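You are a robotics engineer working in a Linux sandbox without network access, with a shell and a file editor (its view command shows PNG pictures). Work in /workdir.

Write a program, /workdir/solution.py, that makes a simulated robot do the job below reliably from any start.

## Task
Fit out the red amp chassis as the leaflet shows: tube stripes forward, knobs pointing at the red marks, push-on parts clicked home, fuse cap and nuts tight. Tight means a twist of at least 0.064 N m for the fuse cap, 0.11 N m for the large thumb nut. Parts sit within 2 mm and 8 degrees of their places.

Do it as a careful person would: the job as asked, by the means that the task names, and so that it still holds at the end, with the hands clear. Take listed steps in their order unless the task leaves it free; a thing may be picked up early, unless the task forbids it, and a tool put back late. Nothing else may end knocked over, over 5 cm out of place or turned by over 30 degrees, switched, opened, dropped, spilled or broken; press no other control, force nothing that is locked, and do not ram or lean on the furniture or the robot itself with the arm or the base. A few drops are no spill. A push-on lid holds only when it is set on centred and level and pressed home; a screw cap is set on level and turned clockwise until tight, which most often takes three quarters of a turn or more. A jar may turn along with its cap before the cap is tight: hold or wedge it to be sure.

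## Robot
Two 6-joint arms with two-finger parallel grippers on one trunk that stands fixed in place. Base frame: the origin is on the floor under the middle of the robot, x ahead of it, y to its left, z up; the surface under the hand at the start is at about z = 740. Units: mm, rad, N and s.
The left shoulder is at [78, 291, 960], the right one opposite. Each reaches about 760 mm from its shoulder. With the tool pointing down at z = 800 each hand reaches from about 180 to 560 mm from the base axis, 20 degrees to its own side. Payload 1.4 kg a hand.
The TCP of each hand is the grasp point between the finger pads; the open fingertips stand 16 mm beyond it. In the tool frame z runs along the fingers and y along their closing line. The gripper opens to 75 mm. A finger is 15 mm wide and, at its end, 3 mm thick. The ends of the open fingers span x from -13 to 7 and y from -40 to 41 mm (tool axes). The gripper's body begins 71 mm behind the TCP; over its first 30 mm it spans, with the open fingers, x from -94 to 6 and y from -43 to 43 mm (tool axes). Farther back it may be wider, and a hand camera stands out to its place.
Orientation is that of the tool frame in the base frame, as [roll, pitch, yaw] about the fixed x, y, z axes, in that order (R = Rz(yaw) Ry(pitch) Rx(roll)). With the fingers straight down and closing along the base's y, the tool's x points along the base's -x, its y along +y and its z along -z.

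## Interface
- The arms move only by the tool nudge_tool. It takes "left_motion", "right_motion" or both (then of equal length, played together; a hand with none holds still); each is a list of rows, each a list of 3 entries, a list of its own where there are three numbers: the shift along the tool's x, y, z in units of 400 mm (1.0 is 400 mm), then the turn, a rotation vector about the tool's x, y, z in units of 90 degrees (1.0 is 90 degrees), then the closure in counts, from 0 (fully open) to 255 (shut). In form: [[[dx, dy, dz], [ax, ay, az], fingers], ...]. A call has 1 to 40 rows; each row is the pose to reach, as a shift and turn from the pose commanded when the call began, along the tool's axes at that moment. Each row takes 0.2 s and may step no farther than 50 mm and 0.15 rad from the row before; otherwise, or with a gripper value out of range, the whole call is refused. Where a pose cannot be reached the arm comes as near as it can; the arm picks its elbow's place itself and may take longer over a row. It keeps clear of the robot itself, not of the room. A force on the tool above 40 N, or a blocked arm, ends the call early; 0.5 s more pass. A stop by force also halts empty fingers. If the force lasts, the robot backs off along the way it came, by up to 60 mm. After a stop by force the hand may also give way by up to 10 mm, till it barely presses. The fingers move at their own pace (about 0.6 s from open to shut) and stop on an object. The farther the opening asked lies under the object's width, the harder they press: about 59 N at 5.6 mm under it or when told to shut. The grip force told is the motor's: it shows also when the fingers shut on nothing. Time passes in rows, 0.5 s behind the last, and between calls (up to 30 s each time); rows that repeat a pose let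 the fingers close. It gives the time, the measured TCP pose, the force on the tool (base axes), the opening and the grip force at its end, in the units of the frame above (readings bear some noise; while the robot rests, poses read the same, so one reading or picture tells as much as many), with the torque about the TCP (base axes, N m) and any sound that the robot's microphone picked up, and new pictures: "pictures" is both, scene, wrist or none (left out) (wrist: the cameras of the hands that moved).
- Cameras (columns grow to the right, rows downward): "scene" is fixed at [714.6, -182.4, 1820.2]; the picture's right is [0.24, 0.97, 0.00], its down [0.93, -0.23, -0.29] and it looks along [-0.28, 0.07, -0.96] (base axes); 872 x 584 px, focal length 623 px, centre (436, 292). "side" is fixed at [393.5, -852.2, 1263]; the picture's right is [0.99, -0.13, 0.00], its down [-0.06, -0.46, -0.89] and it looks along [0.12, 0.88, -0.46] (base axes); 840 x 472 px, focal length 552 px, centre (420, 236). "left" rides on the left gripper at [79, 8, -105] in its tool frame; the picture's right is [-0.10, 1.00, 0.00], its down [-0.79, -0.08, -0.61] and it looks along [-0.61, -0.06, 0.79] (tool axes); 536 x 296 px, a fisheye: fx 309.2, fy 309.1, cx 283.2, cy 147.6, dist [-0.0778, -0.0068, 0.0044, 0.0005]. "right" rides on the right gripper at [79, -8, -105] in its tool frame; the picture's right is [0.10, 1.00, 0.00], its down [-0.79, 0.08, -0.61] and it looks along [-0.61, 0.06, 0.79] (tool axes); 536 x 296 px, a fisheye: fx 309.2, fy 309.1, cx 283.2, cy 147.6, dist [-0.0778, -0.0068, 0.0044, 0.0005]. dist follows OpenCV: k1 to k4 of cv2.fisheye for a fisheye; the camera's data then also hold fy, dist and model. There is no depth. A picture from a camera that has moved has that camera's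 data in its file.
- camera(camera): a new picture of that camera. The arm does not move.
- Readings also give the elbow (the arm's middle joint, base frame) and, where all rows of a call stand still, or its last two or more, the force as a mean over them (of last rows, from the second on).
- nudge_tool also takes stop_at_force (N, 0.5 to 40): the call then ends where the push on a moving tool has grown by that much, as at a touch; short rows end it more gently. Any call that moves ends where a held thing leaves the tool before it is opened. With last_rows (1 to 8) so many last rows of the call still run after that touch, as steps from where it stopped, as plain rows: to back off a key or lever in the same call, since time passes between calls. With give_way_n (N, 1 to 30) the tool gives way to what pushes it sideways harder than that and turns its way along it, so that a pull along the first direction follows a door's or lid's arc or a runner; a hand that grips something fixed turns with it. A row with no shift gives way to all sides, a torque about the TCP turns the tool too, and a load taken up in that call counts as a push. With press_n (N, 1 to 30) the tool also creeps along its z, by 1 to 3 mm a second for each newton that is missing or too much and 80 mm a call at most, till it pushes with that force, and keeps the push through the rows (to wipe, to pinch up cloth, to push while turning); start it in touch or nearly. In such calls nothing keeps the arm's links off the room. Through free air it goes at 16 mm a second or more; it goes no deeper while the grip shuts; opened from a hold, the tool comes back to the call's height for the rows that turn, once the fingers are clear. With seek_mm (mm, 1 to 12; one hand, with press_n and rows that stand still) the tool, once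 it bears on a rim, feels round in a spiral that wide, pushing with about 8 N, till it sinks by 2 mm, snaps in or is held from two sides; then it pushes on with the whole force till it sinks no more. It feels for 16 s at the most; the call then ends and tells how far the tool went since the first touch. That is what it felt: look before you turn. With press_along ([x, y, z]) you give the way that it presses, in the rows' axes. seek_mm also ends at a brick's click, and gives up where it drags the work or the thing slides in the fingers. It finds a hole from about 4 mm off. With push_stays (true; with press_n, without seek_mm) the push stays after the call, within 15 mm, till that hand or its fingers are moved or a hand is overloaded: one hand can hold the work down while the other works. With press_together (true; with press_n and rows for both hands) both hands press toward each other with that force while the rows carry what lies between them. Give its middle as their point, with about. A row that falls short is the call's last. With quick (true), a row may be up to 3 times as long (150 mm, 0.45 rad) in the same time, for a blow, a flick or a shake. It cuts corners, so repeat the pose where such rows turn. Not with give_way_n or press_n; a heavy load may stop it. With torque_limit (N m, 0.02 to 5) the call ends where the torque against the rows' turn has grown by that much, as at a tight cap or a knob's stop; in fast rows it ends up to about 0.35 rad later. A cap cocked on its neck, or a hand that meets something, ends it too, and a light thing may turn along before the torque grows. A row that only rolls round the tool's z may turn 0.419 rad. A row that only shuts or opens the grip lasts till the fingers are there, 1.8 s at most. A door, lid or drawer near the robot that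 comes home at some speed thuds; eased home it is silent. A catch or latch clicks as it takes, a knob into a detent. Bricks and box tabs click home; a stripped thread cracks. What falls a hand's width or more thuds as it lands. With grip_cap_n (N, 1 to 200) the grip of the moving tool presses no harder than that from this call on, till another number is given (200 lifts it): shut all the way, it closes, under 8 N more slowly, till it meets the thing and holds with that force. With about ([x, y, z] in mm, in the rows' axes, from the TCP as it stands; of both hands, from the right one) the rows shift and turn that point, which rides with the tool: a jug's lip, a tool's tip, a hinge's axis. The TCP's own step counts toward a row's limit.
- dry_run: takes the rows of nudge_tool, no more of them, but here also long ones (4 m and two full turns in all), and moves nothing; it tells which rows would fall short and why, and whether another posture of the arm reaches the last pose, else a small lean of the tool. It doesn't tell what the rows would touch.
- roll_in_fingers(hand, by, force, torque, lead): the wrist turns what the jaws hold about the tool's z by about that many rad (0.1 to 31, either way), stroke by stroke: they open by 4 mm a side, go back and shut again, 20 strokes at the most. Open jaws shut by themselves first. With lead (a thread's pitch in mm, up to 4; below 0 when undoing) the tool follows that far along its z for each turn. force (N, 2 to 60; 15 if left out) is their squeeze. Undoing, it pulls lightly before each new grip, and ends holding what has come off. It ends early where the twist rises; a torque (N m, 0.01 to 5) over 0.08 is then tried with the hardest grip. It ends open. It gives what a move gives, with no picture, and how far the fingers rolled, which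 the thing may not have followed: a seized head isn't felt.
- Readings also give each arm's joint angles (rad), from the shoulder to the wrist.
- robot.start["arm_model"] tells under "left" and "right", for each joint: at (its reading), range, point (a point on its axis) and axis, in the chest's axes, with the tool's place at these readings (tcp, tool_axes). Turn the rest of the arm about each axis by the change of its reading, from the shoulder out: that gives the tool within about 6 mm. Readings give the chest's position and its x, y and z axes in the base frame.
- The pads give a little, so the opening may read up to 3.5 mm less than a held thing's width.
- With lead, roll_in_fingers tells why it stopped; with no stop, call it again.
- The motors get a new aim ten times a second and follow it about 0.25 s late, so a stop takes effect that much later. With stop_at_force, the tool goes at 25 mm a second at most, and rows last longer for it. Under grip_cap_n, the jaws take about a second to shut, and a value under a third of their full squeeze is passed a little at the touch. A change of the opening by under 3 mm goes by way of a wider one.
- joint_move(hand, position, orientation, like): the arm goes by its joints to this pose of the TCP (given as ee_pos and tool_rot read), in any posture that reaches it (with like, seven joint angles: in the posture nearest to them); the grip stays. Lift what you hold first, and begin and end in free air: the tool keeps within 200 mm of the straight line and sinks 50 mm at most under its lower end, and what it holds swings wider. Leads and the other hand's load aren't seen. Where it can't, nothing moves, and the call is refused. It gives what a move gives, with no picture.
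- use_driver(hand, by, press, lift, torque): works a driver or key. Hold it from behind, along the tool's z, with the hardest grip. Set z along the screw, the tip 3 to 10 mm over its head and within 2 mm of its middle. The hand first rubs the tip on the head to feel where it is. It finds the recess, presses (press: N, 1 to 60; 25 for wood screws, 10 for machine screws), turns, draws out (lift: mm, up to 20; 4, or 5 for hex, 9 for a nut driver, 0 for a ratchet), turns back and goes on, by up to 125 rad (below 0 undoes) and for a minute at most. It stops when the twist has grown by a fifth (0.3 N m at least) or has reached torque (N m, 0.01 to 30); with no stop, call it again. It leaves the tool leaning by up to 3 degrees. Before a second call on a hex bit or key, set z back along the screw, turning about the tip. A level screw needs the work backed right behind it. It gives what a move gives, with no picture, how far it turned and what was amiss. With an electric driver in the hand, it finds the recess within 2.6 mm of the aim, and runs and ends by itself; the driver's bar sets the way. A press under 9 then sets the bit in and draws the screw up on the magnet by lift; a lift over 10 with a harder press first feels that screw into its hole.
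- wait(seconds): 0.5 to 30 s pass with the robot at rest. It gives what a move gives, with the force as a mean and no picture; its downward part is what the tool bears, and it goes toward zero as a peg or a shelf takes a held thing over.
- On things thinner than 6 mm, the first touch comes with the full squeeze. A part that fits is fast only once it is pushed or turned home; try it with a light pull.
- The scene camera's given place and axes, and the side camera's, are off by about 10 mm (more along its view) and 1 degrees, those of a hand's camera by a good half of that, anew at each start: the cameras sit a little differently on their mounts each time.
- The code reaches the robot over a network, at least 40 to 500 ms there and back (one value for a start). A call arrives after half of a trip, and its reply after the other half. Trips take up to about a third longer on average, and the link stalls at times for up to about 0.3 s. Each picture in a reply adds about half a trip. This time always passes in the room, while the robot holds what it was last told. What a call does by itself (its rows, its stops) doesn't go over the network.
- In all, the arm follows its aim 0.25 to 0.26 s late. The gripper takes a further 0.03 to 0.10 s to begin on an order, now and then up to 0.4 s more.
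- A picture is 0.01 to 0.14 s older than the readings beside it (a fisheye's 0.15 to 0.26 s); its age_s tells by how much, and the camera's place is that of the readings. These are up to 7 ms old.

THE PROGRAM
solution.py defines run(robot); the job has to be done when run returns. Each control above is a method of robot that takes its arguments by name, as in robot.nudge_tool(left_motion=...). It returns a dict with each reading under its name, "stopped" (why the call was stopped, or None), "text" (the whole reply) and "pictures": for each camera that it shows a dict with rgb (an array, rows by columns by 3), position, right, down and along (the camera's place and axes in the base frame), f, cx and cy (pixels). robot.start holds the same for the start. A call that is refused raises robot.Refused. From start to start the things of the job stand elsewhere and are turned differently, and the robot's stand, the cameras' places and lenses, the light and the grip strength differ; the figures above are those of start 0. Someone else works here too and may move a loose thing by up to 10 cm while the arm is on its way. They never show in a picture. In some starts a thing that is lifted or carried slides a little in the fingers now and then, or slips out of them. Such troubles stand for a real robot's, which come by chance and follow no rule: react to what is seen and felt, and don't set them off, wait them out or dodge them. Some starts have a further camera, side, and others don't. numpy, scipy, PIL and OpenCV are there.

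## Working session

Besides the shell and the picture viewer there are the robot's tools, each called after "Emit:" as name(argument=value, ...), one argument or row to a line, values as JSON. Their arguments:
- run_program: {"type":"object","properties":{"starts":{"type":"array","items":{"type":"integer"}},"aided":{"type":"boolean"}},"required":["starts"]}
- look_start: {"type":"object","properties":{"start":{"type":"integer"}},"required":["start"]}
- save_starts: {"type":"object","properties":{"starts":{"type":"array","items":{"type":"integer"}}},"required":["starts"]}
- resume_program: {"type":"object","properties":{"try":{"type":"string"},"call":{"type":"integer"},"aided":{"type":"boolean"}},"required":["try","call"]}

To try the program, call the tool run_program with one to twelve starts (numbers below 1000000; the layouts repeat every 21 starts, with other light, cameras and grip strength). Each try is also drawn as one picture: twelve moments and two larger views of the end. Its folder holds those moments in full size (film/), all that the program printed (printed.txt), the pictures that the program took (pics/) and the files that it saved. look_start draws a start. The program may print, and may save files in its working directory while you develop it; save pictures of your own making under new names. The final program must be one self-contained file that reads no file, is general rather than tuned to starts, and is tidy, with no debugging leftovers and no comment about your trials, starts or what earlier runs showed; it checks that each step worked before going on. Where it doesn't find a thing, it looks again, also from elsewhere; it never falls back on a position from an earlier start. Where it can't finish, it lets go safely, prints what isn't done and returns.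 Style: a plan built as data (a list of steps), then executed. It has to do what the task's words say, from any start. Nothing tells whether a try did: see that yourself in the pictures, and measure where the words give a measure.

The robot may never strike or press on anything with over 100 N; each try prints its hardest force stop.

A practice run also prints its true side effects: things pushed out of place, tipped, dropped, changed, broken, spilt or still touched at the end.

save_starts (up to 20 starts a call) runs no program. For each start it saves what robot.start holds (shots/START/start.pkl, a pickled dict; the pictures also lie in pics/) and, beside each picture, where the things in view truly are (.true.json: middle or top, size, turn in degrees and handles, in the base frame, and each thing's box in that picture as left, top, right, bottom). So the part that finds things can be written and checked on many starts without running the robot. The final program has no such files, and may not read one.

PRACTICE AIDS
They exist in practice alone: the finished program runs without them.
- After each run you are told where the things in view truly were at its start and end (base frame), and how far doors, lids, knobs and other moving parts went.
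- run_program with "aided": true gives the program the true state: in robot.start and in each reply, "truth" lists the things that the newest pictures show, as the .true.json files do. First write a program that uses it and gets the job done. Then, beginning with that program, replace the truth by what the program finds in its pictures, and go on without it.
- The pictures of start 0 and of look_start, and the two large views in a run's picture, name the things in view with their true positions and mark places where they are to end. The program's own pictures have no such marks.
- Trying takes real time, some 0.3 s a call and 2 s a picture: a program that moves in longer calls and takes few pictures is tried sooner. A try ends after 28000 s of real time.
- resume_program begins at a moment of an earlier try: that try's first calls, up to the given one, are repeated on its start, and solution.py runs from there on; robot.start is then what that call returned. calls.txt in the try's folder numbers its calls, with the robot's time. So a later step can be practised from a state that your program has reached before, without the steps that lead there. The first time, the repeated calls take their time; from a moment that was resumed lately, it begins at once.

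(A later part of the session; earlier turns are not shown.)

Emit:
run_program(
  starts=[252,253,254,255,256,257,258,259,260],
  aided=true,
)

```text
start 252: the program ran to its end; ended at 3601 s after 1488 calls; force stops 0; side effects: amp nut0 is still touched; picture: runs/020_start252/film.png
truly, at the start (base frame, mm): amp chassis middle [510.0, -5.0, 841.0], turned -90.0 degrees; ceramic fuse middle [485.0, -240.0, 765.0], turned -90.0 degrees; tube guard middle [343.0, -5.0, 766.0], turned -90.0 degrees; small preamp tube middle [540.0, 230.0, 780.0], turned -90.0 degrees; tube shield middle [374.0, 413.0, 773.0], turned -136.0 degrees; small preamp tube middle [557.0, 378.0, 768.0], turned 174.0 degrees; tube shield middle [321.0, 141.0, 782.0], turned -153.0 degrees; black power tube middle [640.0, -161.0, 755.0], turned 5.0 degrees; black power tube middle [642.0, -270.0, 783.0], turned -94.0 degrees; brown rectifier tube middle [496.0, -358.0, 766.0], turned 144.0 degrees; pointer knob middle [301.0, 226.0, 759.0], turned -169.0 degrees; pointer knob middle [372.0, 313.0, 759.0], turned 98.0 degrees; pointer knob middle [466.0, 348.0, 759.0], turned -97.0 degrees; green pilot jewel middle [328.0, -357.0, 758.0], turned 44.0 degrees; fuse cap middle [407.0, -220.0, 760.0], turned 52.0 degrees; large thumb nut middle [290.0, -221.0, 745.0], turned 106.0 degrees
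truly, at the end (base frame, mm): amp chassis middle [510.0, -5.0, 841.0], turned -90.0 degrees; ceramic fuse middle [442.0, -139.0, 821.0], turned -12.0 degrees; tube guard middle [500.0, -56.0, 920.0], turned -90.0 degrees; small preamp tube middle [500.0, 133.0, 838.0], turned -90.0 degrees; tube shield middle [500.0, 133.0, 839.0], turned -129.0 degrees; small preamp tube middle [500.0, 85.0, 838.0], turned -92.0 degrees; tube shield middle [500.0, 85.0, 839.0], turned -147.0 degrees; black power tube middle [500.0, -51.0, 849.0], turned -90.0 degrees; black power tube middle [500.0, 3.0, 849.0], turned -92.0 degrees; brown rectifier tube middle [320.0, -582.0, 758.0], turned 106.0 degrees; pointer knob middle [444.0, 105.0, 817.0], turned -91.0 degrees; pointer knob middle [444.0, 45.0, 817.0], turned -91.0 degrees; pointer knob middle [444.0, -15.0, 817.0], turned -90.0 degrees; green pilot jewel middle [442.0, -80.0, 817.0], turned -141.0 degrees; fuse cap middle [442.0, -140.0, 829.0], turned 42.0 degrees; large thumb nut middle [370.0, -469.0, 760.0], turned 114.0 degrees
rectifier: it is no longer where it was
rectifier: the hand is held off its place
rectifier: the hand is held off its place
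rectifier: the hand is held off its place
rectifier: the hand is held off its place
rectifier: the hand is held off its place
rectifier: the hand is held off its place
rectifier: the hand is held off its place
rectifier: the hand is held off its place
rectifier: the hand is held off its place
rectifier: it is no longer where it was
rectifier: the hand is held off its place
rectifier: the hand is held off its place
rectifier: the arm is not where it was sent
FAILED rectifier Lost('cannot find a rectifier')
ENDED Overtime()
not done [4, 15]
cpu 530 s, 357 pictures, 1488 calls, 3601 s, 428 MB

start 253: the program ran to its end; ended at 2623 s after 1063 calls; force stops 0; side effects: none; picture: runs/020_start253/film.png
truly, at the start (base frame, mm): amp chassis middle [410.0, -105.0, 841.0], turned -90.0 degrees; ceramic fuse middle [385.0, -340.0, 765.0], turned -90.0 degrees; tube guard middle [243.0, -105.0, 766.0], turned -90.0 degrees; small preamp tube middle [479.0, 157.0, 760.0], turned -162.0 degrees; tube shield middle [309.0, 289.0, 754.0], turned -1.0 degrees; small preamp tube middle [413.0, 267.0, 768.0], turned 160.0 degrees; tube shield middle [224.0, 79.0, 782.0], turned -114.0 degrees; black power tube middle [511.0, -342.0, 792.0], turned 165.0 degrees; black power tube middle [507.0, -423.0, 792.0], turned 55.0 degrees; brown rectifier tube middle [341.0, -447.0, 767.0], turned 68.0 degrees; pointer knob middle [283.0, 124.0, 759.0], turned 22.0 degrees; pointer knob middle [216.0, 146.0, 759.0], turned 154.0 degrees; pointer knob middle [239.0, 274.0, 750.0], turned -113.0 degrees; green pilot jewel middle [402.0, -492.0, 749.0], turned 44.0 degrees; fuse cap middle [290.0, -323.0, 760.0], turned 138.0 degrees; large thumb nut middle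 [237.0, -328.0, 754.0], turned 157.0 degrees
truly, at the end (base frame, mm): amp chassis middle [409.0, -105.0, 841.0], turned -90.0 degrees; ceramic fuse middle [341.0, -239.0, 821.0], turned 15.0 degrees; tube guard middle [399.0, -155.0, 920.0], turned -90.0 degrees; tube shield middle [400.0, 33.0, 839.0], turned 169.0 degrees; small preamp tube middle [400.0, -15.0, 838.0], turned -92.0 degrees; tube shield middle [400.0, -15.0, 839.0], turned -32.0 degrees; black power tube middle [399.0, -151.0, 849.0], turned -91.0 degrees; black power tube middle [399.0, -97.0, 849.0], turned -91.0 degrees; brown rectifier tube middle [399.0, -208.0, 859.0], turned -87.0 degrees; pointer knob middle [344.0, -115.0, 817.0], turned -90.0 degrees; pointer knob middle [344.0, -55.0, 817.0], turned -88.0 degrees; pointer knob middle [344.0, 5.0, 817.0], turned -90.0 degrees; green pilot jewel middle [341.0, -180.0, 817.0], turned 66.0 degrees; fuse cap middle [341.0, -240.0, 829.0], turned 163.0 degrees; large thumb nut middle [400.0, -55.0, 931.0], turned -54.0 degrees; large thumb nut middle [399.0, -257.0, 931.0], turned 72.0 degrees
second preamp tube: it does not sit as the leaflet shows
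second preamp tube: it does not sit as the leaflet shows
first thumb nut: stopped in row 22 (right hand): the held thing left the tool; the commanded pose is now the measured one
second thumb nut: stopped in row 18 (right hand): the held thing left the tool; the commanded pose is now the measured one
not done []
cpu 255 s, 202 pictures, 1063 calls, 2622 s, 432 MB

start 254: the program ran to its end; ended at 3603 s after 1441 calls; force stops 0; side effects: none; picture: runs/020_start254/film.png
truly, at the start (base frame, mm): amp chassis middle [510.0, -55.0, 841.0], turned -90.0 degrees; ceramic fuse middle [485.0, -290.0, 765.0], turned -90.0 degrees; tube guard middle [343.0, -55.0, 766.0], turned -90.0 degrees; small preamp tube middle [504.0, 217.0, 777.0], turned -36.0 degrees; tube shield middle [338.0, 101.0, 782.0], turned 112.0 degrees; small preamp tube middle [546.0, 281.0, 777.0], turned 99.0 degrees; tube shield middle [408.0, 323.0, 773.0], turned -15.0 degrees; black power tube middle [488.0, -321.0, 764.0], turned -91.0 degrees; black power tube middle [604.0, -355.0, 792.0], turned 70.0 degrees; brown rectifier tube middle [431.0, -403.0, 766.0], turned -180.0 degrees; pointer knob middle [377.0, 179.0, 759.0], turned -115.0 degrees; pointer knob middle [287.0, 190.0, 753.0], turned 173.0 degrees; pointer knob middle [418.0, 267.0, 759.0], turned -90.0 degrees; green pilot jewel middle [607.0, -272.0, 758.0], turned -124.0 degrees; fuse cap middle [410.0, -290.0, 760.0], turned -90.0 degrees; large thumb nut middle [331.0, -218.0, 754.0], turned -64.0 degrees
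truly, at the end (base frame, mm): amp chassis middle [510.0, -55.0, 841.0], turned -90.0 degrees; tube guard middle [379.0, -52.0, 760.0], turned -85.0 degrees; small preamp tube middle [500.0, 83.0, 838.0], turned -91.0 degrees; tube shield middle [500.0, 83.0, 839.0], turned 127.0 degrees; small preamp tube middle [500.0, 35.0, 838.0], turned -89.0 degrees; tube shield middle [500.0, 35.0, 839.0], turned -13.0 degrees; black power tube middle [500.0, -101.0, 849.0], turned -89.0 degrees; black power tube middle [500.0, -47.0, 849.0], turned -90.0 degrees; brown rectifier tube middle [500.0, -158.0, 859.0], turned -95.0 degrees; pointer knob middle [444.0, -65.0, 817.0], turned -89.0 degrees; pointer knob middle [444.0, 55.0, 817.0], turned -90.0 degrees; pointer knob middle [444.0, -5.0, 817.0], turned -89.0 degrees; green pilot jewel middle [442.0, -130.0, 817.0], turned 105.0 degrees; fuse cap middle [442.0, -190.0, 829.0], turned -93.0 degrees; large thumb nut middle [331.0, -218.0, 754.0], turned -64.0 degrees; large thumb nut middle [372.0, -313.0, 754.0], turned -177.0 degrees
second power tube: it does not sit as the leaflet shows
second power tube: it did not come up in the fingers
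third knob: it is no longer where it was
third knob: it is no longer where it was
third knob: it is no longer where it was
third knob: it did not come up in the fingers
third knob: it is no longer where it was
third knob: it is no longer where it was
third knob: no way to take the knob
third knob: no way to take the knob
third knob: it did not come up in the fingers
third knob: it is no longer where it was
third knob: it has slipped out of the fingers
guard: no way to take the guard
guard: no way to take the guard
guard: no way to take the guard
guard: no way to take the guard
guard: no way to take the guard
guard: no way to take the guard
guard: no way to take the guard
guard: no way to take the guard
guard: it is no longer where it was
ENDED Overtime()
not done [13, 14, 15]
cpu 645 s, 472 pictures, 1441 calls, 3603 s, 433 MB

start 255: the program ran to its end; ended at 2480 s after 989 calls; force stops 0; side effects: none; picture: runs/020_start255/film.png
truly, at the start (base frame, mm): amp chassis middle [408.0, 27.0, 841.0], turned -91.0 degrees; ceramic fuse middle [385.0, -240.0, 765.0], turned -90.0 degrees; tube guard middle [243.0, -5.0, 766.0], turned -90.0 degrees; small preamp tube middle [435.0, 254.0, 766.0], turned -172.0 degrees; tube shield middle [518.0, 228.0, 782.0], turned -88.0 degrees; small preamp tube middle [421.0, 342.0, 777.0], turned 77.0 degrees; tube shield middle [338.0, 329.0, 782.0], turned -106.0 degrees; black power tube middle [535.0, -219.0, 783.0], turned 130.0 degrees; black power tube middle [446.0, -391.0, 759.0], turned -56.0 degrees; brown rectifier tube middle [411.0, -389.0, 761.0], turned 0.0 degrees; pointer knob middle [251.0, 171.0, 759.0], turned -89.0 degrees; pointer knob middle [314.0, 254.0, 759.0],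 turned -153.0 degrees; pointer knob middle [246.0, 290.0, 759.0], turned 108.0 degrees; green pilot jewel middle [570.0, -329.0, 748.0], turned 54.0 degrees; fuse cap middle [349.0, -204.0, 760.0], turned -106.0 degrees; large thumb nut middle [247.0, -150.0, 754.0], turned 128.0 degrees
truly, at the end (base frame, mm): amp chassis middle [408.0, 27.0, 841.0], turned -91.0 degrees; ceramic fuse middle [338.0, -107.0, 821.0], turned -68.0 degrees; tube guard middle [397.0, -24.0, 920.0], turned -91.0 degrees; small preamp tube middle [400.0, 165.0, 838.0], turned -92.0 degrees; tube shield middle [400.0, 117.0, 839.0], turned -83.0 degrees; small preamp tube middle [400.0, 117.0, 838.0], turned -92.0 degrees; tube shield middle [400.0, 165.0, 839.0], turned -92.0 degrees; black power tube middle [398.0, 35.0, 849.0], turned -91.0 degrees; black power tube middle [397.0, -19.0, 849.0], turned -93.0 degrees; brown rectifier tube middle [396.0, -76.0, 859.0], turned -93.0 degrees; pointer knob middle [343.0, 78.0, 817.0], turned -92.0 degrees; pointer knob middle [342.0, 18.0, 817.0], turned -90.0 degrees; pointer knob middle [344.0, 138.0, 817.0], turned -92.0 degrees; green pilot jewel middle [339.0, -47.0, 817.0], turned -130.0 degrees; fuse cap middle [337.0, -107.0, 829.0], turned -121.0 degrees; large thumb nut middle [395.0, -125.0, 931.0], turned 107.0 degrees
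first knob: it is no longer where it was
first thumb nut: stopped in row 23 (left hand): the held thing left the tool; the commanded pose is now the measured one
second thumb nut: stopped in row 18 (right hand): the held thing left the tool; the commanded pose is now the measured one
not done []
cpu 327 s, 194 pictures, 989 calls, 2479 s, 436 MB

start 256: the program ran to its end; ended at 3047 s after 1189 calls; force stops 0; side effects: none; picture: runs/020_start256/film.png
truly, at the start (base frame, mm): amp chassis middle [410.0, 45.0, 841.0], turned -90.0 degrees; ceramic fuse middle [385.0, -190.0, 765.0], turned -90.0 degrees; tube guard middle [243.0, 45.0, 766.0], turned -90.0 degrees; small preamp tube middle [446.0, 308.0, 777.0], turned -178.0 degrees; tube shield middle [447.0, 448.0, 773.0], turned 92.0 degrees; small preamp tube middle [456.0, 389.0, 777.0], turned -156.0 degrees; tube shield middle [317.0, 446.0, 773.0], turned -153.0 degrees; black power tube middle [460.0, -190.0, 794.0], turned -90.0 degrees; black power tube middle [460.0, -265.0, 794.0], turned -90.0 degrees; brown rectifier tube middle [396.0, -310.0, 766.0], turned 125.0 degrees; pointer knob middle [217.0, 275.0, 759.0], turned -125.0 degrees; pointer knob middle [320.0, 335.0, 759.0], turned -126.0 degrees; pointer knob middle [236.0, 352.0, 759.0], turned 127.0 degrees; green pilot jewel middle [548.0, -157.0, 749.0], turned -13.0 degrees; fuse cap middle [331.0, -246.0, 760.0], turned -84.0 degrees; large thumb nut middle [210.0, -101.0, 754.0], turned 149.0 degrees
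truly, at the end (base frame, mm): amp chassis middle [410.0, 45.0, 841.0], turned -90.0 degrees; tube guard middle [400.0, -7.0, 920.0], turned -90.0 degrees; small preamp tube middle [400.0, 135.0, 838.0], turned -93.0 degrees; tube shield middle [400.0, 183.0, 839.0], turned -175.0 degrees; small preamp tube middle [400.0, 183.0, 838.0], turned -91.0 degrees; tube shield middle [400.0, 135.0, 839.0], turned -152.0 degrees; black power tube middle [400.0, 53.0, 849.0], turned -85.0 degrees; black power tube middle [400.0, -1.0, 849.0], turned -91.0 degrees; brown rectifier tube middle [400.0, -58.0, 859.0], turned -89.0 degrees; pointer knob middle [344.0, 155.0, 817.0], turned -89.0 degrees; pointer knob middle [344.0, 35.0, 817.0], turned -88.0 degrees; pointer knob middle [344.0, 95.0, 817.0], turned -90.0 degrees; green pilot jewel middle [548.0, -157.0, 749.0], turned -13.0 degrees; fuse cap middle [342.0, -90.0, 829.0], turned -27.0 degrees; large thumb nut middle [400.0, 95.0, 931.0], turned 119.0 degrees; large thumb nut middle [400.0, -107.0, 931.0], turned -10.0 degrees
first power tube: it does not sit as the leaflet shows
FAILED pilot jewel Lost('cannot find a jewel')
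first thumb nut: it is no longer where it was
first thumb nut: stopped in row 20 (left hand): the held thing left the tool; the commanded pose is now the measured one
second thumb nut: stopped in row 15 (right hand): the held thing left the tool; the commanded pose is now the measured one
not done [11]
cpu 384 s, 277 pictures, 1189 calls, 3047 s, 432 MB

start 257: the program ran to its end; ended at 3601 s after 1637 calls; force stops 0; side effects: none; picture: runs/020_start257/film.png
truly, at the start (base frame, mm): amp chassis middle [410.0, 45.0, 841.0], turned -90.0 degrees; ceramic fuse middle [385.0, -190.0, 765.0], turned -89.0 degrees; tube guard middle [243.0, 45.0, 766.0], turned -90.0 degrees; small preamp tube middle [401.0, 267.0, 777.0], turned -61.0 degrees; tube shield middle [493.0, 358.0, 782.0], turned 138.0 degrees; small preamp tube middle [417.0, 327.0, 777.0], turned -124.0 degrees; tube shield middle [587.0, 358.0, 773.0], turned -59.0 degrees; black power tube middle [580.0, -181.0, 755.0], turned 90.0 degrees; black power tube middle [388.0, -224.0, 764.0], turned -130.0 degrees; brown rectifier tube middle [350.0, -345.0, 758.0], turned 117.0 degrees; pointer knob middle [263.0, 251.0, 759.0], turned -124.0 degrees; pointer knob middle [282.0, 300.0, 759.0], turned -90.0 degrees; pointer knob middle [305.0, 497.0, 750.0], turned -31.0 degrees; green pilot jewel middle [281.0, -111.0, 758.0], turned 177.0 degrees; fuse cap middle [312.0, -152.0, 760.0], turned -19.0 degrees; large thumb nut middle [238.0, -104.0, 754.0], turned -174.0 degrees
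truly, at the end (base frame, mm): amp chassis middle [410.0, 45.0, 841.0], turned -90.0 degrees; ceramic fuse middle [342.0, -90.0, 821.0], turned -3.0 degrees; tube guard middle [400.0, -7.0, 920.0], turned -90.0 degrees; small preamp tube middle [400.0, 135.0, 838.0], turned -87.0 degrees; tube shield middle [400.0, 135.0, 839.0], turned 114.0 degrees; small preamp tube middle [353.0, 344.0, 777.0], turned -39.0 degrees; tube shield middle [400.0, 183.0, 839.0], turned 14.0 degrees; black power tube middle [400.0, 53.0, 849.0], turned -88.0 degrees; black power tube middle [400.0, -1.0, 849.0], turned -91.0 degrees; brown rectifier tube middle [400.0, -58.0, 859.0], turned -89.0 degrees; pointer knob middle [344.0, 95.0, 817.0], turned -90.0 degrees; pointer knob middle [344.0, 35.0, 817.0], turned -89.0 degrees; pointer knob middle [344.0, 155.0, 817.0], turned -89.0 degrees; green pilot jewel middle [342.0, -30.0, 817.0], turned 52.0 degrees; fuse cap middle [342.0, -90.0, 829.0], turned -35.0 degrees; large thumb nut middle [400.0, 95.0, 931.0], turned -117.0 degrees
first preamp tube: it does not sit as the leaflet shows
second preamp tube: it is no longer where it was
FAILED second preamp tube Lost('the second preamp tube does not go on')
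pilot jewel: it is no longer where it was
first thumb nut: stopped in row 18 (left hand): the held thing left the tool; the commanded pose is now the measured one
first thumb nut: stopped in row 25 (left hand): the held thing left the tool; the commanded pose is now the measured one
ENDED Overtime()
not done [1, 15]
cpu 359 s, 352 pictures, 1637 calls, 3601 s, 436 MB

start 258: the program ran to its end; ended at 2815 s after 1025 calls; force stops 0; side effects: none; picture: runs/020_start258/film.png
truly, at the start (base frame, mm): amp chassis middle [460.0, -55.0, 841.0], turned -90.0 degrees; ceramic fuse middle [435.0, -290.0, 765.0], turned -90.0 degrees; tube guard middle [293.0, -55.0, 766.0], turned -90.0 degrees; small preamp tube middle [485.0, 218.0, 777.0], turned 10.0 degrees; tube shield middle [540.0, 213.0, 782.0], turned -27.0 degrees; small preamp tube middle [485.0, 347.0, 768.0], turned 113.0 degrees; tube shield middle [431.0, 349.0, 773.0], turned 16.0 degrees; black power tube middle [544.0, -282.0, 792.0], turned -25.0 degrees; black power tube middle [562.0, -338.0, 792.0], turned -6.0 degrees; brown rectifier tube middle [415.0, -404.0, 767.0], turned -102.0 degrees; pointer knob middle [350.0, 168.0, 759.0], turned -111.0 degrees; pointer knob middle [295.0, 208.0, 759.0], turned 154.0 degrees; pointer knob middle [317.0, 350.0, 750.0], turned 31.0 degrees; green pilot jewel middle [287.0, -350.0, 758.0], turned -54.0 degrees; fuse cap middle [391.0, -263.0, 760.0], turned -117.0 degrees; large thumb nut middle [265.0, -244.0, 754.0], turned 37.0 degrees
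truly, at the end (base frame, mm): amp chassis middle [460.0, -55.0, 841.0], turned -90.0 degrees; ceramic fuse middle [392.0, -190.0, 821.0], turned 1.0 degrees; tube guard middle [449.0, -105.0, 920.0], turned -90.0 degrees; small preamp tube middle [450.0, 83.0, 838.0], turned -92.0 degrees; tube shield middle [450.0, 35.0, 839.0], turned 164.0 degrees; small preamp tube middle [450.0, 35.0, 838.0], turned -93.0 degrees; tube shield middle [450.0, 83.0, 839.0], turned 2.0 degrees; black power tube middle [450.0, -101.0, 849.0], turned -93.0 degrees; black power tube middle [450.0, -47.0, 849.0], turned -86.0 degrees; brown rectifier tube middle [450.0, -158.0, 859.0], turned -88.0 degrees; pointer knob middle [394.0, -65.0, 817.0], turned -90.0 degrees; pointer knob middle [394.0, -5.0, 817.0], turned -91.0 degrees; pointer knob middle [394.0, 55.0, 817.0], turned -89.0 degrees; green pilot jewel middle [392.0, -130.0, 817.0], turned -51.0 degrees; fuse cap middle [392.0, -190.0, 829.0], turned -104.0 degrees; large thumb nut middle [449.0, -207.0, 931.0], turned -103.0 degrees
first power tube: it does not sit as the leaflet shows
first thumb nut: stopped in row 17 (right hand): the held thing left the tool; the commanded pose is now the measured one
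second thumb nut: stopped in row 12 (right hand): the held thing left the tool; the commanded pose is now the measured one
FAILED second thumb nut Lost('the second thumb nut does not get tight')
not done [15]
cpu 251 s, 180 pictures, 1025 calls, 2814 s, 433 MB

start 259: the program ran to its end; ended at 3166 s after 1364 calls; force stops 0; side effects: none; picture: runs/020_start259/film.png
truly, at the start (base frame, mm): amp chassis middle [510.0, 95.0, 841.0], turned -90.0 degrees; ceramic fuse middle [485.0, -140.0, 765.0], turned -90.0 degrees; tube guard middle [343.0, 95.0, 766.0], turned -90.0 degrees; small preamp tube middle [516.0, 333.0, 777.0], turned 180.0 degrees; tube shield middle [654.0, 292.0, 754.0], turned -119.0 degrees; small preamp tube middle [536.0, 452.0, 777.0], turned 98.0 degrees; tube shield middle [433.0, 495.0, 773.0], turned -151.0 degrees; black power tube middle [597.0, -164.0, 792.0], turned 83.0 degrees; black power tube middle [642.0, -241.0, 783.0], turned -2.0 degrees; brown rectifier tube middle [456.0, -324.0, 758.0], turned 49.0 degrees; pointer knob middle [278.0, 300.0, 750.0], turned -175.0 degrees; pointer knob middle [362.0, 324.0, 759.0], turned -156.0 degrees; pointer knob middle [276.0, 369.0, 751.0], turned -100.0 degrees; green pilot jewel middle [411.0, -297.0, 749.0], turned 3.0 degrees; fuse cap middle [450.0, -129.0, 760.0], turned -109.0 degrees; large thumb nut middle [356.0, -88.0, 754.0], turned -61.0 degrees
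truly, at the end (base frame, mm): amp chassis middle [510.0, 95.0, 841.0], turned -90.0 degrees; tube guard middle [500.0, 45.0, 920.0], turned -90.0 degrees; small preamp tube middle [500.0, 233.0, 838.0], turned -88.0 degrees; tube shield middle [654.0, 292.0, 754.0], turned -119.0 degrees; small preamp tube middle [500.0, 185.0, 838.0], turned -89.0 degrees; tube shield middle [500.0, 185.0, 839.0], turned -163.0 degrees; black power tube middle [500.0, 49.0, 849.0], turned -93.0 degrees; black power tube middle [500.0, 103.0, 849.0], turned -87.0 degrees; brown rectifier tube middle [500.0, -8.0, 859.0], turned -93.0 degrees; pointer knob middle [444.0, 145.0, 817.0], turned -91.0 degrees; pointer knob middle [444.0, 85.0, 817.0], turned -90.0 degrees; pointer knob middle [444.0, 205.0, 817.0], turned -91.0 degrees; green pilot jewel middle [442.0, 20.0, 817.0], turned 41.0 degrees; fuse cap middle [442.0, -40.0, 829.0], turned -90.0 degrees; large thumb nut middle [500.0, -57.0, 931.0], turned -62.0 degrees; large thumb nut middle [500.0, 145.0, 931.0], turned -178.0 degrees
second shield: it is no longer where it was
second shield: it did not come up in the fingers
second shield: it did not come up in the fingers
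second shield: no way to take the shield
second shield: no way to take the shield
second shield: no way to take the shield
second shield: no way to take the shield
second shield: it did not come up in the fingers
second shield: it did not come up in the fingers
second shield: it did not come up in the fingers
second shield: no way to take the shield
second shield: no way to take the shield
second shield: no way to take the shield
second shield: no way to take the shield
second shield: no way to take the shield
second shield: no way to take the shield
second shield: no way to take the shield
second shield: no way to take the shield
second shield: no way to take the shield
second shield: no way to take the shield
second shield: no way to take the shield
second shield: no way to take the shield
second shield: no way to take the shield
second shield: it is no longer where it was
second shield: no way to take the shield
FAILED second shield Lost('the second shield does not go on')
not done [3]
cpu 517 s, 335 pictures, 1364 calls, 3165 s, 423 MB

start 260: the program ran to its end; ended at 3194 s after 1338 calls; force stops 0; side effects: amp rectifier on the floor; picture: runs/020_start260/film.png
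truly, at the start (base frame, mm): amp chassis middle [560.0, -5.0, 841.0], turned -90.0 degrees; ceramic fuse middle [535.0, -240.0, 765.0], turned -90.0 degrees; tube guard middle [393.0, -5.0, 766.0], turned -90.0 degrees; small preamp tube middle [621.0, 235.0, 777.0], turned -111.0 degrees; tube shield middle [560.0, 227.0, 782.0], turned -90.0 degrees; small preamp tube middle [587.0, 341.0, 777.0], turned -43.0 degrees; tube shield middle [468.0, 331.0, 782.0], turned -70.0 degrees; black power tube middle [610.0, -240.0, 794.0], turned -90.0 degrees; black power tube middle [661.0, -344.0, 792.0], turned -161.0 degrees; brown rectifier tube middle [565.0, -366.0, 766.0], turned 160.0 degrees; pointer knob middle [366.0, 215.0, 759.0], turned -47.0 degrees; pointer knob middle [509.0, 262.0, 759.0], turned 68.0 degrees; pointer knob middle [420.0, 373.0, 751.0], turned 156.0 degrees; green pilot jewel middle [686.0, -171.0, 749.0], turned 133.0 degrees; fuse cap middle [425.0, -276.0, 760.0], turned 61.0 degrees; large thumb nut middle [360.0, -169.0, 754.0], turned -159.0 degrees
truly, at the end (base frame, mm): amp chassis middle [560.0, -5.0, 841.0], turned -90.0 degrees; ceramic fuse middle [492.0, -139.0, 821.0], turned 57.0 degrees; tube guard middle [549.0, -57.0, 920.0], turned -90.0 degrees; small preamp tube middle [550.0, 133.0, 838.0], turned -92.0 degrees; tube shield middle [550.0, 133.0, 839.0], turned -80.0 degrees; small preamp tube middle [550.0, 85.0, 838.0], turned -91.0 degrees; tube shield middle [550.0, 85.0, 839.0], turned -70.0 degrees; black power tube middle [550.0, -51.0, 849.0], turned -93.0 degrees; black power tube middle [550.0, 3.0, 849.0], turned -93.0 degrees; brown rectifier tube middle [-73.0, -526.0, 18.0], turned -94.0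 degrees; pointer knob middle [494.0, 45.0, 817.0], turned -90.0 degrees; pointer knob middle [494.0, -15.0, 817.0], turned -90.0 degrees; pointer knob middle [494.0, 105.0, 817.0], turned -89.0 degrees; green pilot jewel middle [732.0, -187.0, 750.0], turned 136.0 degrees; fuse cap middle [492.0, -140.0, 829.0], turned 107.0 degrees; large thumb nut middle [550.0, 45.0, 931.0], turned 175.0 degrees
rectifier: the hand is held off its place
FAILED rectifier Lost('cannot find a rectifier')
first power tube: it does not sit as the leaflet shows
pilot jewel: it did not come up in the fingers
FAILED pilot jewel Lost('cannot find a jewel')
guard: it does not go down into its place
not done [4, 11]
cpu 550 s, 337 pictures, 1338 calls, 3193 s, 436 MB
```

```bash
cd /workdir; grep -n "screw" runs/020_start258/moves.txt | awk '{ $1=""; print }' | grep -v "open_to\|shut" | tail -64 | cut -c1-190 | sed 's/fit\/screw//; s/the commanded pose is now the measured one//'
```

```text
 2332 r  rows25 pos[448.9, -203.4, 951.7] F[4.0, -0.7, 1.8] T[0.02, -0.02, 0.07] open10.6 grip29
 2340 r  rows25 pos[450.8, -203.0, 950.1] F[-4.8, -1.2, -2.0] T[-0.04, -0.07, -0.04] open29.7 grip0
 2348 r  rows25 pos[448.5, -202.8, 951.1] F[-6.6, -2.2, -1.3] T[0.05, 0.03, 0.02] open10.9 grip29
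 2355 r  rows25 pos[450.3, -203.0, 950.2] F[-5.9, -1.8, -2.2] T[-0.06, -0.05, -0.07] open29.4 grip0
 2364 r  rows25 pos[449.2, -203.5, 951.3] F[4.0, -0.1, 2.6] T[0.05, -0.01, 0.06] open10.5 grip30
 2371 r  rows25 pos[451.0, -203.4, 950.5] F[4.5, 1.2, 1.5] T[-0.05, 0.02, -0.06] open29.5 grip0
 2379 r  rows25 pos[448.7, -203.5, 950.4] F[2.3, -0.4, 2.4] T[-0.01, -0.04, 0.03] open17.2 grip32
 2386 r  rows25 pos[452.1, -202.2, 950.7] F[3.7, 0.9, 1.6] T[0.02, -0.03, -0.03] open29.1 grip0
 2394 r  rows25 pos[449.1, -204.1, 951.2] F[3.3, 0.6, 2.4] T[-0.01, -0.01, 0.05] open10.5 grip29
 2402 r  rows25 pos[450.9, -203.1, 949.3] F[-0.1, -0.7, 0.4] T[-0.02, -0.03, -0.1] open29.6 grip0
 2410 r  rows25 pos[448.5, -203.5, 948.9] F[-4.8, -0.8, -0.5] T[0.01, 0.01, 0.09] open17.8 grip30
 2417 r  rows25 pos[452.5, -201.8, 949.6] F[-1.6, -0.4, -1.3] T[0.01, -0.04, -0.03] open28.7 grip0
 2424 r  rows25 pos[448.6, -205.0, 949.8] F[-5.1, -2.0, 1.1] T[-0.07, -0.03, 0.09] open17.6 grip32
 2432 r  rows25 pos[451.7, -203.4, 949.2] F[-1.1, -0.6, 0.5] T[-0.05, 0.01, -0.04] open29.4 grip0
 2440 r  rows25 pos[449.0, -203.1, 948.6] F[-1.1, -0.2, 1.7] T[0.04, -0.05, 0.04] open17.7 grip30
 2447 r  rows25 pos[449.7, -202.9, 947.9] F[-2.2, -1.0, -1.2] T[0.01, -0.04, -0.05] open29.7 grip0
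 2455 r  rows25 pos[449.0, -204.0, 948.0] F[-3.8, -2.3, -1.1] T[0.0, -0.06, 0.07] open17.3 grip30
 2462 r  rows25 pos[452.5, -203.3, 948.6] F[3.3, 1.9, 1.3] T[-0.06, 0.03, -0.05] open29.6 grip0
 2470 r  rows25 pos[449.0, -203.8, 948.5] F[-6.8, -1.6, 0.0] T[0.06, -0.01, 0.08] open17.6 grip33
 2477 r  rows25 pos[452.2, -202.8, 948.5] F[-2.5, -1.0, -1.5] T[-0.02, -0.06, -0.04] open28.6 grip0
 2486 r  rows25 pos[448.9, -202.6, 948.4] F[-3.7, -2.1, 0.2] T[0.01, -0.03, 0.05] open17.6 grip31
 2493 r  rows25 pos[451.1, -203.6, 947.8] F[-5.4, -1.2, -0.7] T[0.01, -0.04, -0.03] open28.6 grip0
 2500 r  rows25 pos[448.5, -203.6, 947.6] F[-2.1, -1.3, -0.1] T[-0.02, -0.04, 0.03] open17.6 grip32
 2508 r  rows25 pos[451.6, -203.4, 948.3] F[3.8, 0.7, 1.0] T[-0.03, -0.01, -0.03] open28.6 grip0
 2516 r  rows25 pos[448.7, -202.6, 947.8] F[-4.8, -1.5, 0.3] T[0.02, -0.01, 0.02] open17.7 grip31
 2523 r  rows25 pos[451.7, -202.7, 948.3] F[3.5, 0.6, 1.5] T[-0.06, 0.03, -0.06] open28.7 grip0
 2531 r  rows25 pos[448.2, -203.4, 948.3] F[-0.8, -0.1, -0.9] T[0.0, -0.06, 0.04] open17.6 grip30
 2538 r  rows25 pos[451.0, -202.5, 948.3] F[0.4, -0.4, 0.7] T[-0.01, 0.0, -0.01] open28.5 grip0
 2546 r  rows25 pos[448.6, -203.5, 948.4] F[-0.6, 0.1, 0.2] T[-0.01, -0.01, 0.06] open17.5 grip31
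 2553 r  rows25 pos[452.3, -203.6, 948.5] F[3.6, 2.2, 1.7] T[0.01, 0.01, -0.05] open28.5 grip0
 2561 r  rows25 pos[448.2, -203.0, 948.1] F[-4.7, -1.0, -0.2] T[0.03, -0.02, 0.03] open17.7 grip31
 2568 r  rows25 pos[452.1, -203.6, 948.5] F[2.4, 0.3, -0.4] T[-0.02, 0.01, -0.05] open28.4 grip0
 2576 r  rows25 pos[448.8, -203.5, 947.0] F[-6.2, -1.2, -0.9] T[0.02, -0.01, 0.07] open17.7 grip30
 2584 r  rows25 pos[451.7, -203.5, 948.5] F[-7.2, -1.4, -3.0] T[-0.06, -0.06, -0.06] open28.5 grip0
 2591 r  rows25 pos[449.0, -203.6, 948.8] F[-2.9, -1.5, -0.2] T[-0.02, -0.04, 0.04] open17.9 grip29
 2599 r  rows25 pos[451.5, -203.7, 948.8] F[4.4, 0.9, 0.4] T[-0.07, 0.05, -0.04] open28.3 grip0
 2607 r  rows25 pos[449.2, -203.4, 948.4] F[4.3, -0.1, 1.5] T[0.02, -0.01, 0.08] open17.6 grip29
 2614 r  rows25 pos[450.8, -202.8, 948.4] F[3.1, 0.2, 0.2] T[0.02, 0.01, -0.04] open28.4 grip0
 2622 r  rows25 pos[448.8, -204.6, 949.0] F[4.8, 1.4, 1.3] T[-0.07, 0.05, 0.07] open17.7 grip31
 2630 r  rows25 pos[452.1, -203.6, 948.6] F[-7.1, -2.5, -2.5] T[-0.01, -0.07, -0.07] open29.5 grip0
 2638 r  rows25 pos[449.2, -203.1, 948.7] F[-4.4, -1.3, 0.2] T[0.03, 0.0, 0.03] open17.6 grip29
 2646 r  rows25 pos[451.4, -203.7, 948.8] F[-3.3, -0.4, -1.3] T[0.01, -0.04, -0.03] open29.8 grip0
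 2654 r  rows25 pos[448.7, -203.9, 948.5] F[-4.0, -1.9, 0.3] T[-0.03, -0.02, 0.05] open17.6 grip29
 2661 r  rows25 pos[450.4, -203.6, 948.7] F[-1.9, -0.7, -0.1] T[0.0, -0.05, -0.03] open29.4 grip0
 2668 r  rows25 pos[449.0, -203.0, 948.2] F[0.0, -0.1, 0.0] T[0.04, -0.03, 0.05] open17.5 grip33
 2676 r  rows25 pos[450.8, -203.7, 949.2] F[-1.5, -1.2, -1.2] T[-0.03, 0.01, -0.04] open28.9 grip0
 2684 r  rows25 pos[449.0, -204.8, 949.1] F[-3.2, -0.9, 0.6] T[0.0, -0.01, 0.06] open17.4 grip30
 2691 r  rows25 pos[452.2, -204.5, 948.9] F[-6.3, -1.9, -1.4] T[-0.05, -0.05, -0.05] open29.6 grip0
 2699 r  rows25 pos[448.9, -203.9, 948.1] F[-2.9, -0.4, 0.3] T[-0.01, -0.04, 0.04] open17.5 grip30
 2706 r  rows25 pos[451.8, -203.4, 949.5] F[-1.7, -1.6, -1.0] T[-0.02, -0.02, -0.04] open28.6 grip0
 2714 r  rows25 pos[449.0, -202.9, 949.8] F[-0.5, 0.6, -0.3] T[0.0, -0.02, 0.04] open17.3 grip31
 2721 r  rows25 pos[451.5, -204.1, 949.4] F[2.8, 0.6, -0.4] T[0.05, -0.03, -0.04] open29.6 grip0
 2729 r  rows25 pos[449.0, -204.1, 948.5] F[0.0, -0.5, 0.6] T[0.01, -0.02, 0.06] open17.7 grip30
 2736 r  rows25 pos[451.7, -203.1, 949.4] F[-0.3, 0.5, -0.1] T[-0.08, -0.02, -0.02] open29.5 grip0
 2744 r  rows25 pos[449.2, -204.1, 948.8] F[-3.9, -0.8, 0.6] T[-0.04, 0.01, 0.05] open17.5 grip30
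 2751 r  rows25 pos[451.8, -203.8, 949.5] F[-5.3, -0.5, -1.7] T[-0.04, -0.05, -0.04] open29.6 grip0
 2759 r  rows25 pos[448.6, -203.2, 950.0] F[-2.0, -0.5, 0.5] T[0.02, -0.01, 0.04] open17.5 grip30
 2767 r  rows25 pos[452.8, -203.0, 950.3] F[-3.4, -0.8, -0.6] T[-0.05, -0.04, -0.01] open29.5 grip0
 2775 r  rows25 pos[449.1, -204.1, 951.2] F[-2.7, -1.0, 0.6] T[-0.03, -0.05, 0.02] open10.7 grip29
 2782 r  rows25 pos[452.3, -203.9, 950.3] F[2.9, 1.4, 1.2] T[0.03, 0.04, -0.04] open29.8 grip0
 2790 r  rows25 pos[448.2, -203.9, 950.7] F[-6.3, -0.9, 0.2] T[-0.07, -0.01, 0.03] open10.4 grip29
 2798 r  rows25 pos[452.6, -204.3, 949.3] F[-6.3, -1.2, -2.2] T[-0.07, -0.06, -0.03] open29.8 grip0
 2805 r  rows25 pos[449.0, -203.0, 949.4] F[-7.0, -2.2, 0.2] T[-0.04, -0.08, 0.05] open17.5 grip29
 2806 r /relax rows1 pos[448.3, -204.2, 949.9] F[-3.1, -0.3, -1.0] T[0.03, -0.06, -0.02] open17.5 grip29
```

```bash
cd /workdir && awk '/==== step 15/,0' runs/020_start258/trace.txt | cut -c1-210 | head -70; grep -n "^NUT\|^CAP\|^JEWEL\|^KNOB\|^FUSE" -A5 src/p3_shapes.py | cut -c1-220
```

```text
 813 2096s ==== step 15 second thumb nut
 816 2102s   pic 165 right inspect/look_closely moved 0.2deg 0.3mm hand [-0.3  0.  -0.3] chassis [0.1 0. ] 0.0
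 819 2114s   pic 166 right inspect/look_closely moved 0.1deg 0.6mm hand [-0.8 -0.4 -0. ] chassis [0.1 0. ] 0.0
 819 2114s     refined find thumb nut[-195.1 -188.7  755. ] t0 y-35 | true-est [ 0.1 -0.3 -1. ] t0 y127
 819 2114s inspected thumb nut[-194.  -188.5  754.5] t0 y-23 -> thumb nut[-195.1 -188.7  755. ] t0 y-35 | true-est [ 0.1 -0.3 -1. ] t0 y127 score 25
 819 2114s plan pick right cost 6.3 final True width 20 tool pitch 10 to [ -10.1 -152.   925.5] t0 grasp at [ 1.6 -1.6 19.3] pick pitch 10
 824 2132s    settled pick 0.2deg [-0.6  0.2  0.4]
 825 2132s   pic 167 right fit/pick moved 0.1deg 0.2mm hand [-0.  -0.1 -0.3] chassis [0.1 0. ] 0.0
 825 2132s     near fit thumb nut score 16.1 [ 0.1  0.  -0.6] [ 0.1 -0.3  0. ]
 825 2132s     refined fit thumb nut[-195.1 -188.8  755. ] t0 y-35 | true-est [ 0.1 -0.2 -1. ] t0 y127
 826 2135s    slid pick [-0.4 -1.  -0.7]
 828 2140s    settled pick 0.2deg [-0.1 -0.1 -0.2]
 829 2142s    shut 45 N open 17.8
 830 2144s plan carry right cost 5.0 final True width 20 tool pitch 10 to [ -10.1 -152.   925.5] t0
 831 2147s    !! hover/go/follow ['heard: thud'] stopped in row 12 (right hand): the held thing left the tool; the commanded pose is now the measured one
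 831 2147s ## second thumb nut: stopped in row 12 (right hand): the held thing left the tool; the commanded pose is now the measured one
 833 2150s    slid let_go [3.6 1.  0.3]
 836 2154s   pic 168 right search/explore moved 0.3deg 1.1mm hand [ 0.4  0.8 -0.1] chassis [ 0.1 -0. ] 0.0
 838 2157s   pic 169 right search/explore moved 0.0deg 0.3mm hand [ 0.1 -0.2  0.2] chassis [ 0.1 -0.1] 0.0
 840 2162s   pic 170 right search/explore moved 0.2deg 1.0mm hand [ 1.1 -0.2 -0.3] chassis [ 0.  -0.1] 0.0
 842 2169s   pic 171 right search/explore moved 0.2deg 0.8mm hand [0.1 0.7 0.4] chassis [ 0.1 -0.2] 0.0
 844 2174s   pic 172 right search/explore moved 0.1deg 0.9mm hand [ 0.8  0.1 -0.1] chassis [ 0.  -0.2] 0.0
 846 2179s   pic 173 overview
 846 2179s sorted; missing [] dish[ 225.  -314.   770.2] t0 y-4 139; thumb nut[-161.2 -175.1  754.5] t0 y43 60
 848 2189s   pic 174 right inspect/look_closely moved 0.2deg 0.6mm hand [ 0.1  0.3 -0.2] chassis [-0.1 -0.2] 0.0
 850 2197s   pic 175 right inspect/look_closely moved 0.0deg 0.5mm hand [-0.4 -0.1 -0.3] chassis [-0.  -0.2] 0.0
 850 2197s     refined find thumb nut[-162.  -174.1  753. ] t0 y17 | true-est [ 0.  -0.9  1. ] t180 y-26
 850 2197s inspected thumb nut[-161.2 -175.1  754.5] t0 y43 -> thumb nut[-162.  -174.1  753. ] t0 y17 | true-est [ 0.  -0.9  1. ] t180 y-26 score 14
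 850 2197s plan pick right cost 9.8 final True width 20 tool pitch 10 to [ -10.1 -152.2  925.5] t0 grasp at [-1.6 -1.6 19.3] pick pitch 10
 854 2211s    settled pick 0.2deg [0.9 0.3 0. ]
 855 2211s   pic 176 right fit/pick moved 0.1deg 0.3mm hand [-0.4  0.   0. ] chassis [-0.  -0.2] 0.0
 855 2211s     near fit thumb nut score 13.4 [ 0.   0.1 -0.1] [ 0.3 -1.  -0.3]
 855 2211s     refined fit thumb nut[-161.8 -175.   752.3] t0 y17 | true-est [-0.2 -0.   1.7] t180 y-26
 856 2214s    slid pick [ 1.2 -0.6 -1.1]
 859 2222s    settled pick 0.2deg [-0.1  0.1 -1.2]
 860 2223s    shut 45 N open 18.9
 861 2225s plan carry right cost 4.2 final True width 20 tool pitch 10 to [ -10.1 -152.2  925.5] t0
 864 2234s    settled hover 0.1deg [ 0.9 -0.3 -0.2]
 865 2234s   pic 177 right fit/hover moved 0.1deg 0.3mm hand [-0.3  0.1 -0.2] chassis [-0.  -0.2] 0.1
 865 2234s    held thumb nut[ -10.6 -151.6  952.2] t0 y45 | true-est [-0.4 -0.4  2.8] t180 y2 open 18.9
 866 2236s    slid insert [ 1.  -0.1  0.2]
 867 2238s    settled insert 0.1deg [0.3 0.2 0.1]
 868 2238s   pic 178 right fit/insert moved 0.1deg 0.3mm hand [ 0.  -0.3 -0. ] chassis [-0.  -0.2] 0.1
 869 2240s    slid probe [ 0.6 -0.   0.5]
 870 2243s    height dip -0.47 xy [-0.6  0.5] aim [-0.1 -0.   0.5]
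 870 2243s    height screw -0.47 xy [-0.6  0.5] aim [-0.1 -0.   0.5]
 871 2249s    press 3 origin  z 943.0 lag -0.1 T 0.020 open 18.9 grip 42 rows 25
 872 2250s    height screw -2.49 xy [-0.1 -0.9] aim [-0.1 -0.  -0.5]
 873 2252s    slid screw [0.9 1.6 1.8]
 873 2252s    height screw 7.75 xy [-1.  -1.7] aim [-0.1 -0.   9.5]
 875 2259s    slid screw [ 1.5 -0.3 -2. ]
 876 2265s    press 3 origin  z 942.8 lag -0.0 T 0.030 open 18.9 grip 42 rows 25
 877 2267s    height screw -2.25 xy [-0.4 -0.1] aim [ 1.   1.4 -2.5]
 878 2268s    slid screw [0.9 1.3 0.8]
 878 2268s    height screw 6.77 xy [-0.   0.1] aim [1.  1.4 7.5]
 880 2276s    slid screw [ 0.3 -0.9 -8. ]
 881 2282s    press 3 origin  z 949.7 lag -0.0 T 0.090 open 18.9 grip 42 rows 25
 882 2283s    height screw 3.96 xy [2.  0.3] aim [-0.7  2.5 -2.2]
 883 2285s    slid screw [0.7 2.8 1.4]
 883 2285s    height screw 6.37 xy [-1.5 -0.5] aim [-0.7  2.5  7.8]
1023 2810s    slid let_go [ 0.   1.2 -1.7]
1023 2810s ## FAILED second thumb nut Lost('the second thumb nut does not get tight')
1023 2810s Traceback (most recent call last):
  File "solution.py", line 2597, in run
    try: F.fit(step); note('fitted')
         ~~~~~^^^^^^
  File "solution.py", line 2149, in fit
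    step.fasten(self, holder, step, target)
    ~~~~~~~~~~~^^^^^^^^^^^^^^^^^^^^^^^^^^^^
  File "solution.py", line 2390, in screw
10:FUSE_STAND, JEWEL_RING, NUT_PINS = (-25, -235), (-100, -300), [(-160, -200), (-160, -260)]
11-
12-
13-def box(x0, x1, y0, y1, z0, z1):
14-    """A solid: its middle, its half sizes along x and y, a radius added to those, its half height."""
15-    return [(x0 + x1) / 2, (y0 + y1) / 2, (z0 + z1) / 2, abs(x1 - x0) / 2, abs(y1 - y0) / 2, 0, (z1 - z0) / 2]
--
264:KNOB = Kind("knob", [(0, 0, "black"), (0, 10.5, "black"), (9, 10.5, "black"), (10.5, 7, None), (10.5, 0, None), (20, 0, None)],
265-            [(0, 10.5)], [Grip((3, 10), 21, (345, 0, 15, 165, 180, 195), (0, 50)), Grip((11, 20), 30, (75, 90, 105, 255, 270, 285), (0, 50)),
266-                          Grip((0, 14), 30, None, (60, 180))], (0, 110, 29, 180), (7, 10, 13),
267-            block=([(-13, -5.5), (2, -5.5), (17, -1.3), (17, 1.3), (2, 5.5), (-13, 5.5)], 11, 20, "black"),
268-            lines=[((0, 0), (16, 0), 1.8, "white")], rolls={110: (-71, 71), 90: (-52, 52, -125, 125), 74: (180,), 29: (0,)}, toppled=.85)
269:FUSE = Kind("fuse", [(0, 0, None), (0, 3.1, None), (6.5, 3.1, "white"), (25.5, 3.1, None), (32, 3.1, None), (32, 0, None)],
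270-            [(0, 3.1), (32, 3.1)], [Grip((20, 32), 6.2)], (0, 90), (8, 11, 14), holders=([FUSE_STAND], 6, 0), least=2)
271:JEWEL = Kind("jewel", [(0, 0, None), (0, 3.5, None), (7, 3.5, None), (7, 8.5, None), (14, 8.5, None), (14, 7, "green"),
272-                       (17.5, 4.8, "green"), (19, 0, None)],
273-             [(0, 3.5), (7, 8.5), (14, 8.5), (14, 7)], [Grip((7, 14), 17, None, (0, 180)), Grip((10, 14), 17, None, (0, 180))], (0, 90, 49, 137, 180), (8, 11, 13), holders=([JEWEL_RING], 6, 0), toppled=.85, least=5)
274:CAP = Kind("fuse cap", [(0, 0, "black"), (0, 9.3, "black"), (23, 9.3, None), (23, 0, None)],
275-           [(0, 9.3), (23, 9.2)], [Grip((6, 23), 18.6)], (0, 90), (4, 9), toppled=.7)
276:NUT = Kind("thumb nut", [(0, 0, "brass"), (0, 5.5, "brass"), (4, 5.5, "brass"), (4, 10, "brass"), (11, 10, "brass"),
277-                         (11, 3, None), (11, 0, None)],
278-           [(4, 10), (11, 9.8), (11, 2.5)], [Grip((4, 11), 20, None, (0, 180))], (0, 90, 35, 180), (10, 11, 12), holders=(NUT_PINS, 6, 0), toppled=.65)
279-GUARD = Kind("guard", [(0, 0, None), (11, 0, None)], [], [Grip((0, 11), 48, (90, 270))], (0,), (8, 11), (-85, -40, 0, 40, 85),
280-             block=([(-24, -114), (24, -114), (24, 114), (-24, 114)], 0, 11, None), holes=[(-101, 3), (101, 3)],
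281-             lines=[((-15, y), (15, y), 3.6, "black") for y in range(-77, 78, 11)], holders=([(-167, 0)], 45, 12), squeeze=60, least=18)
```

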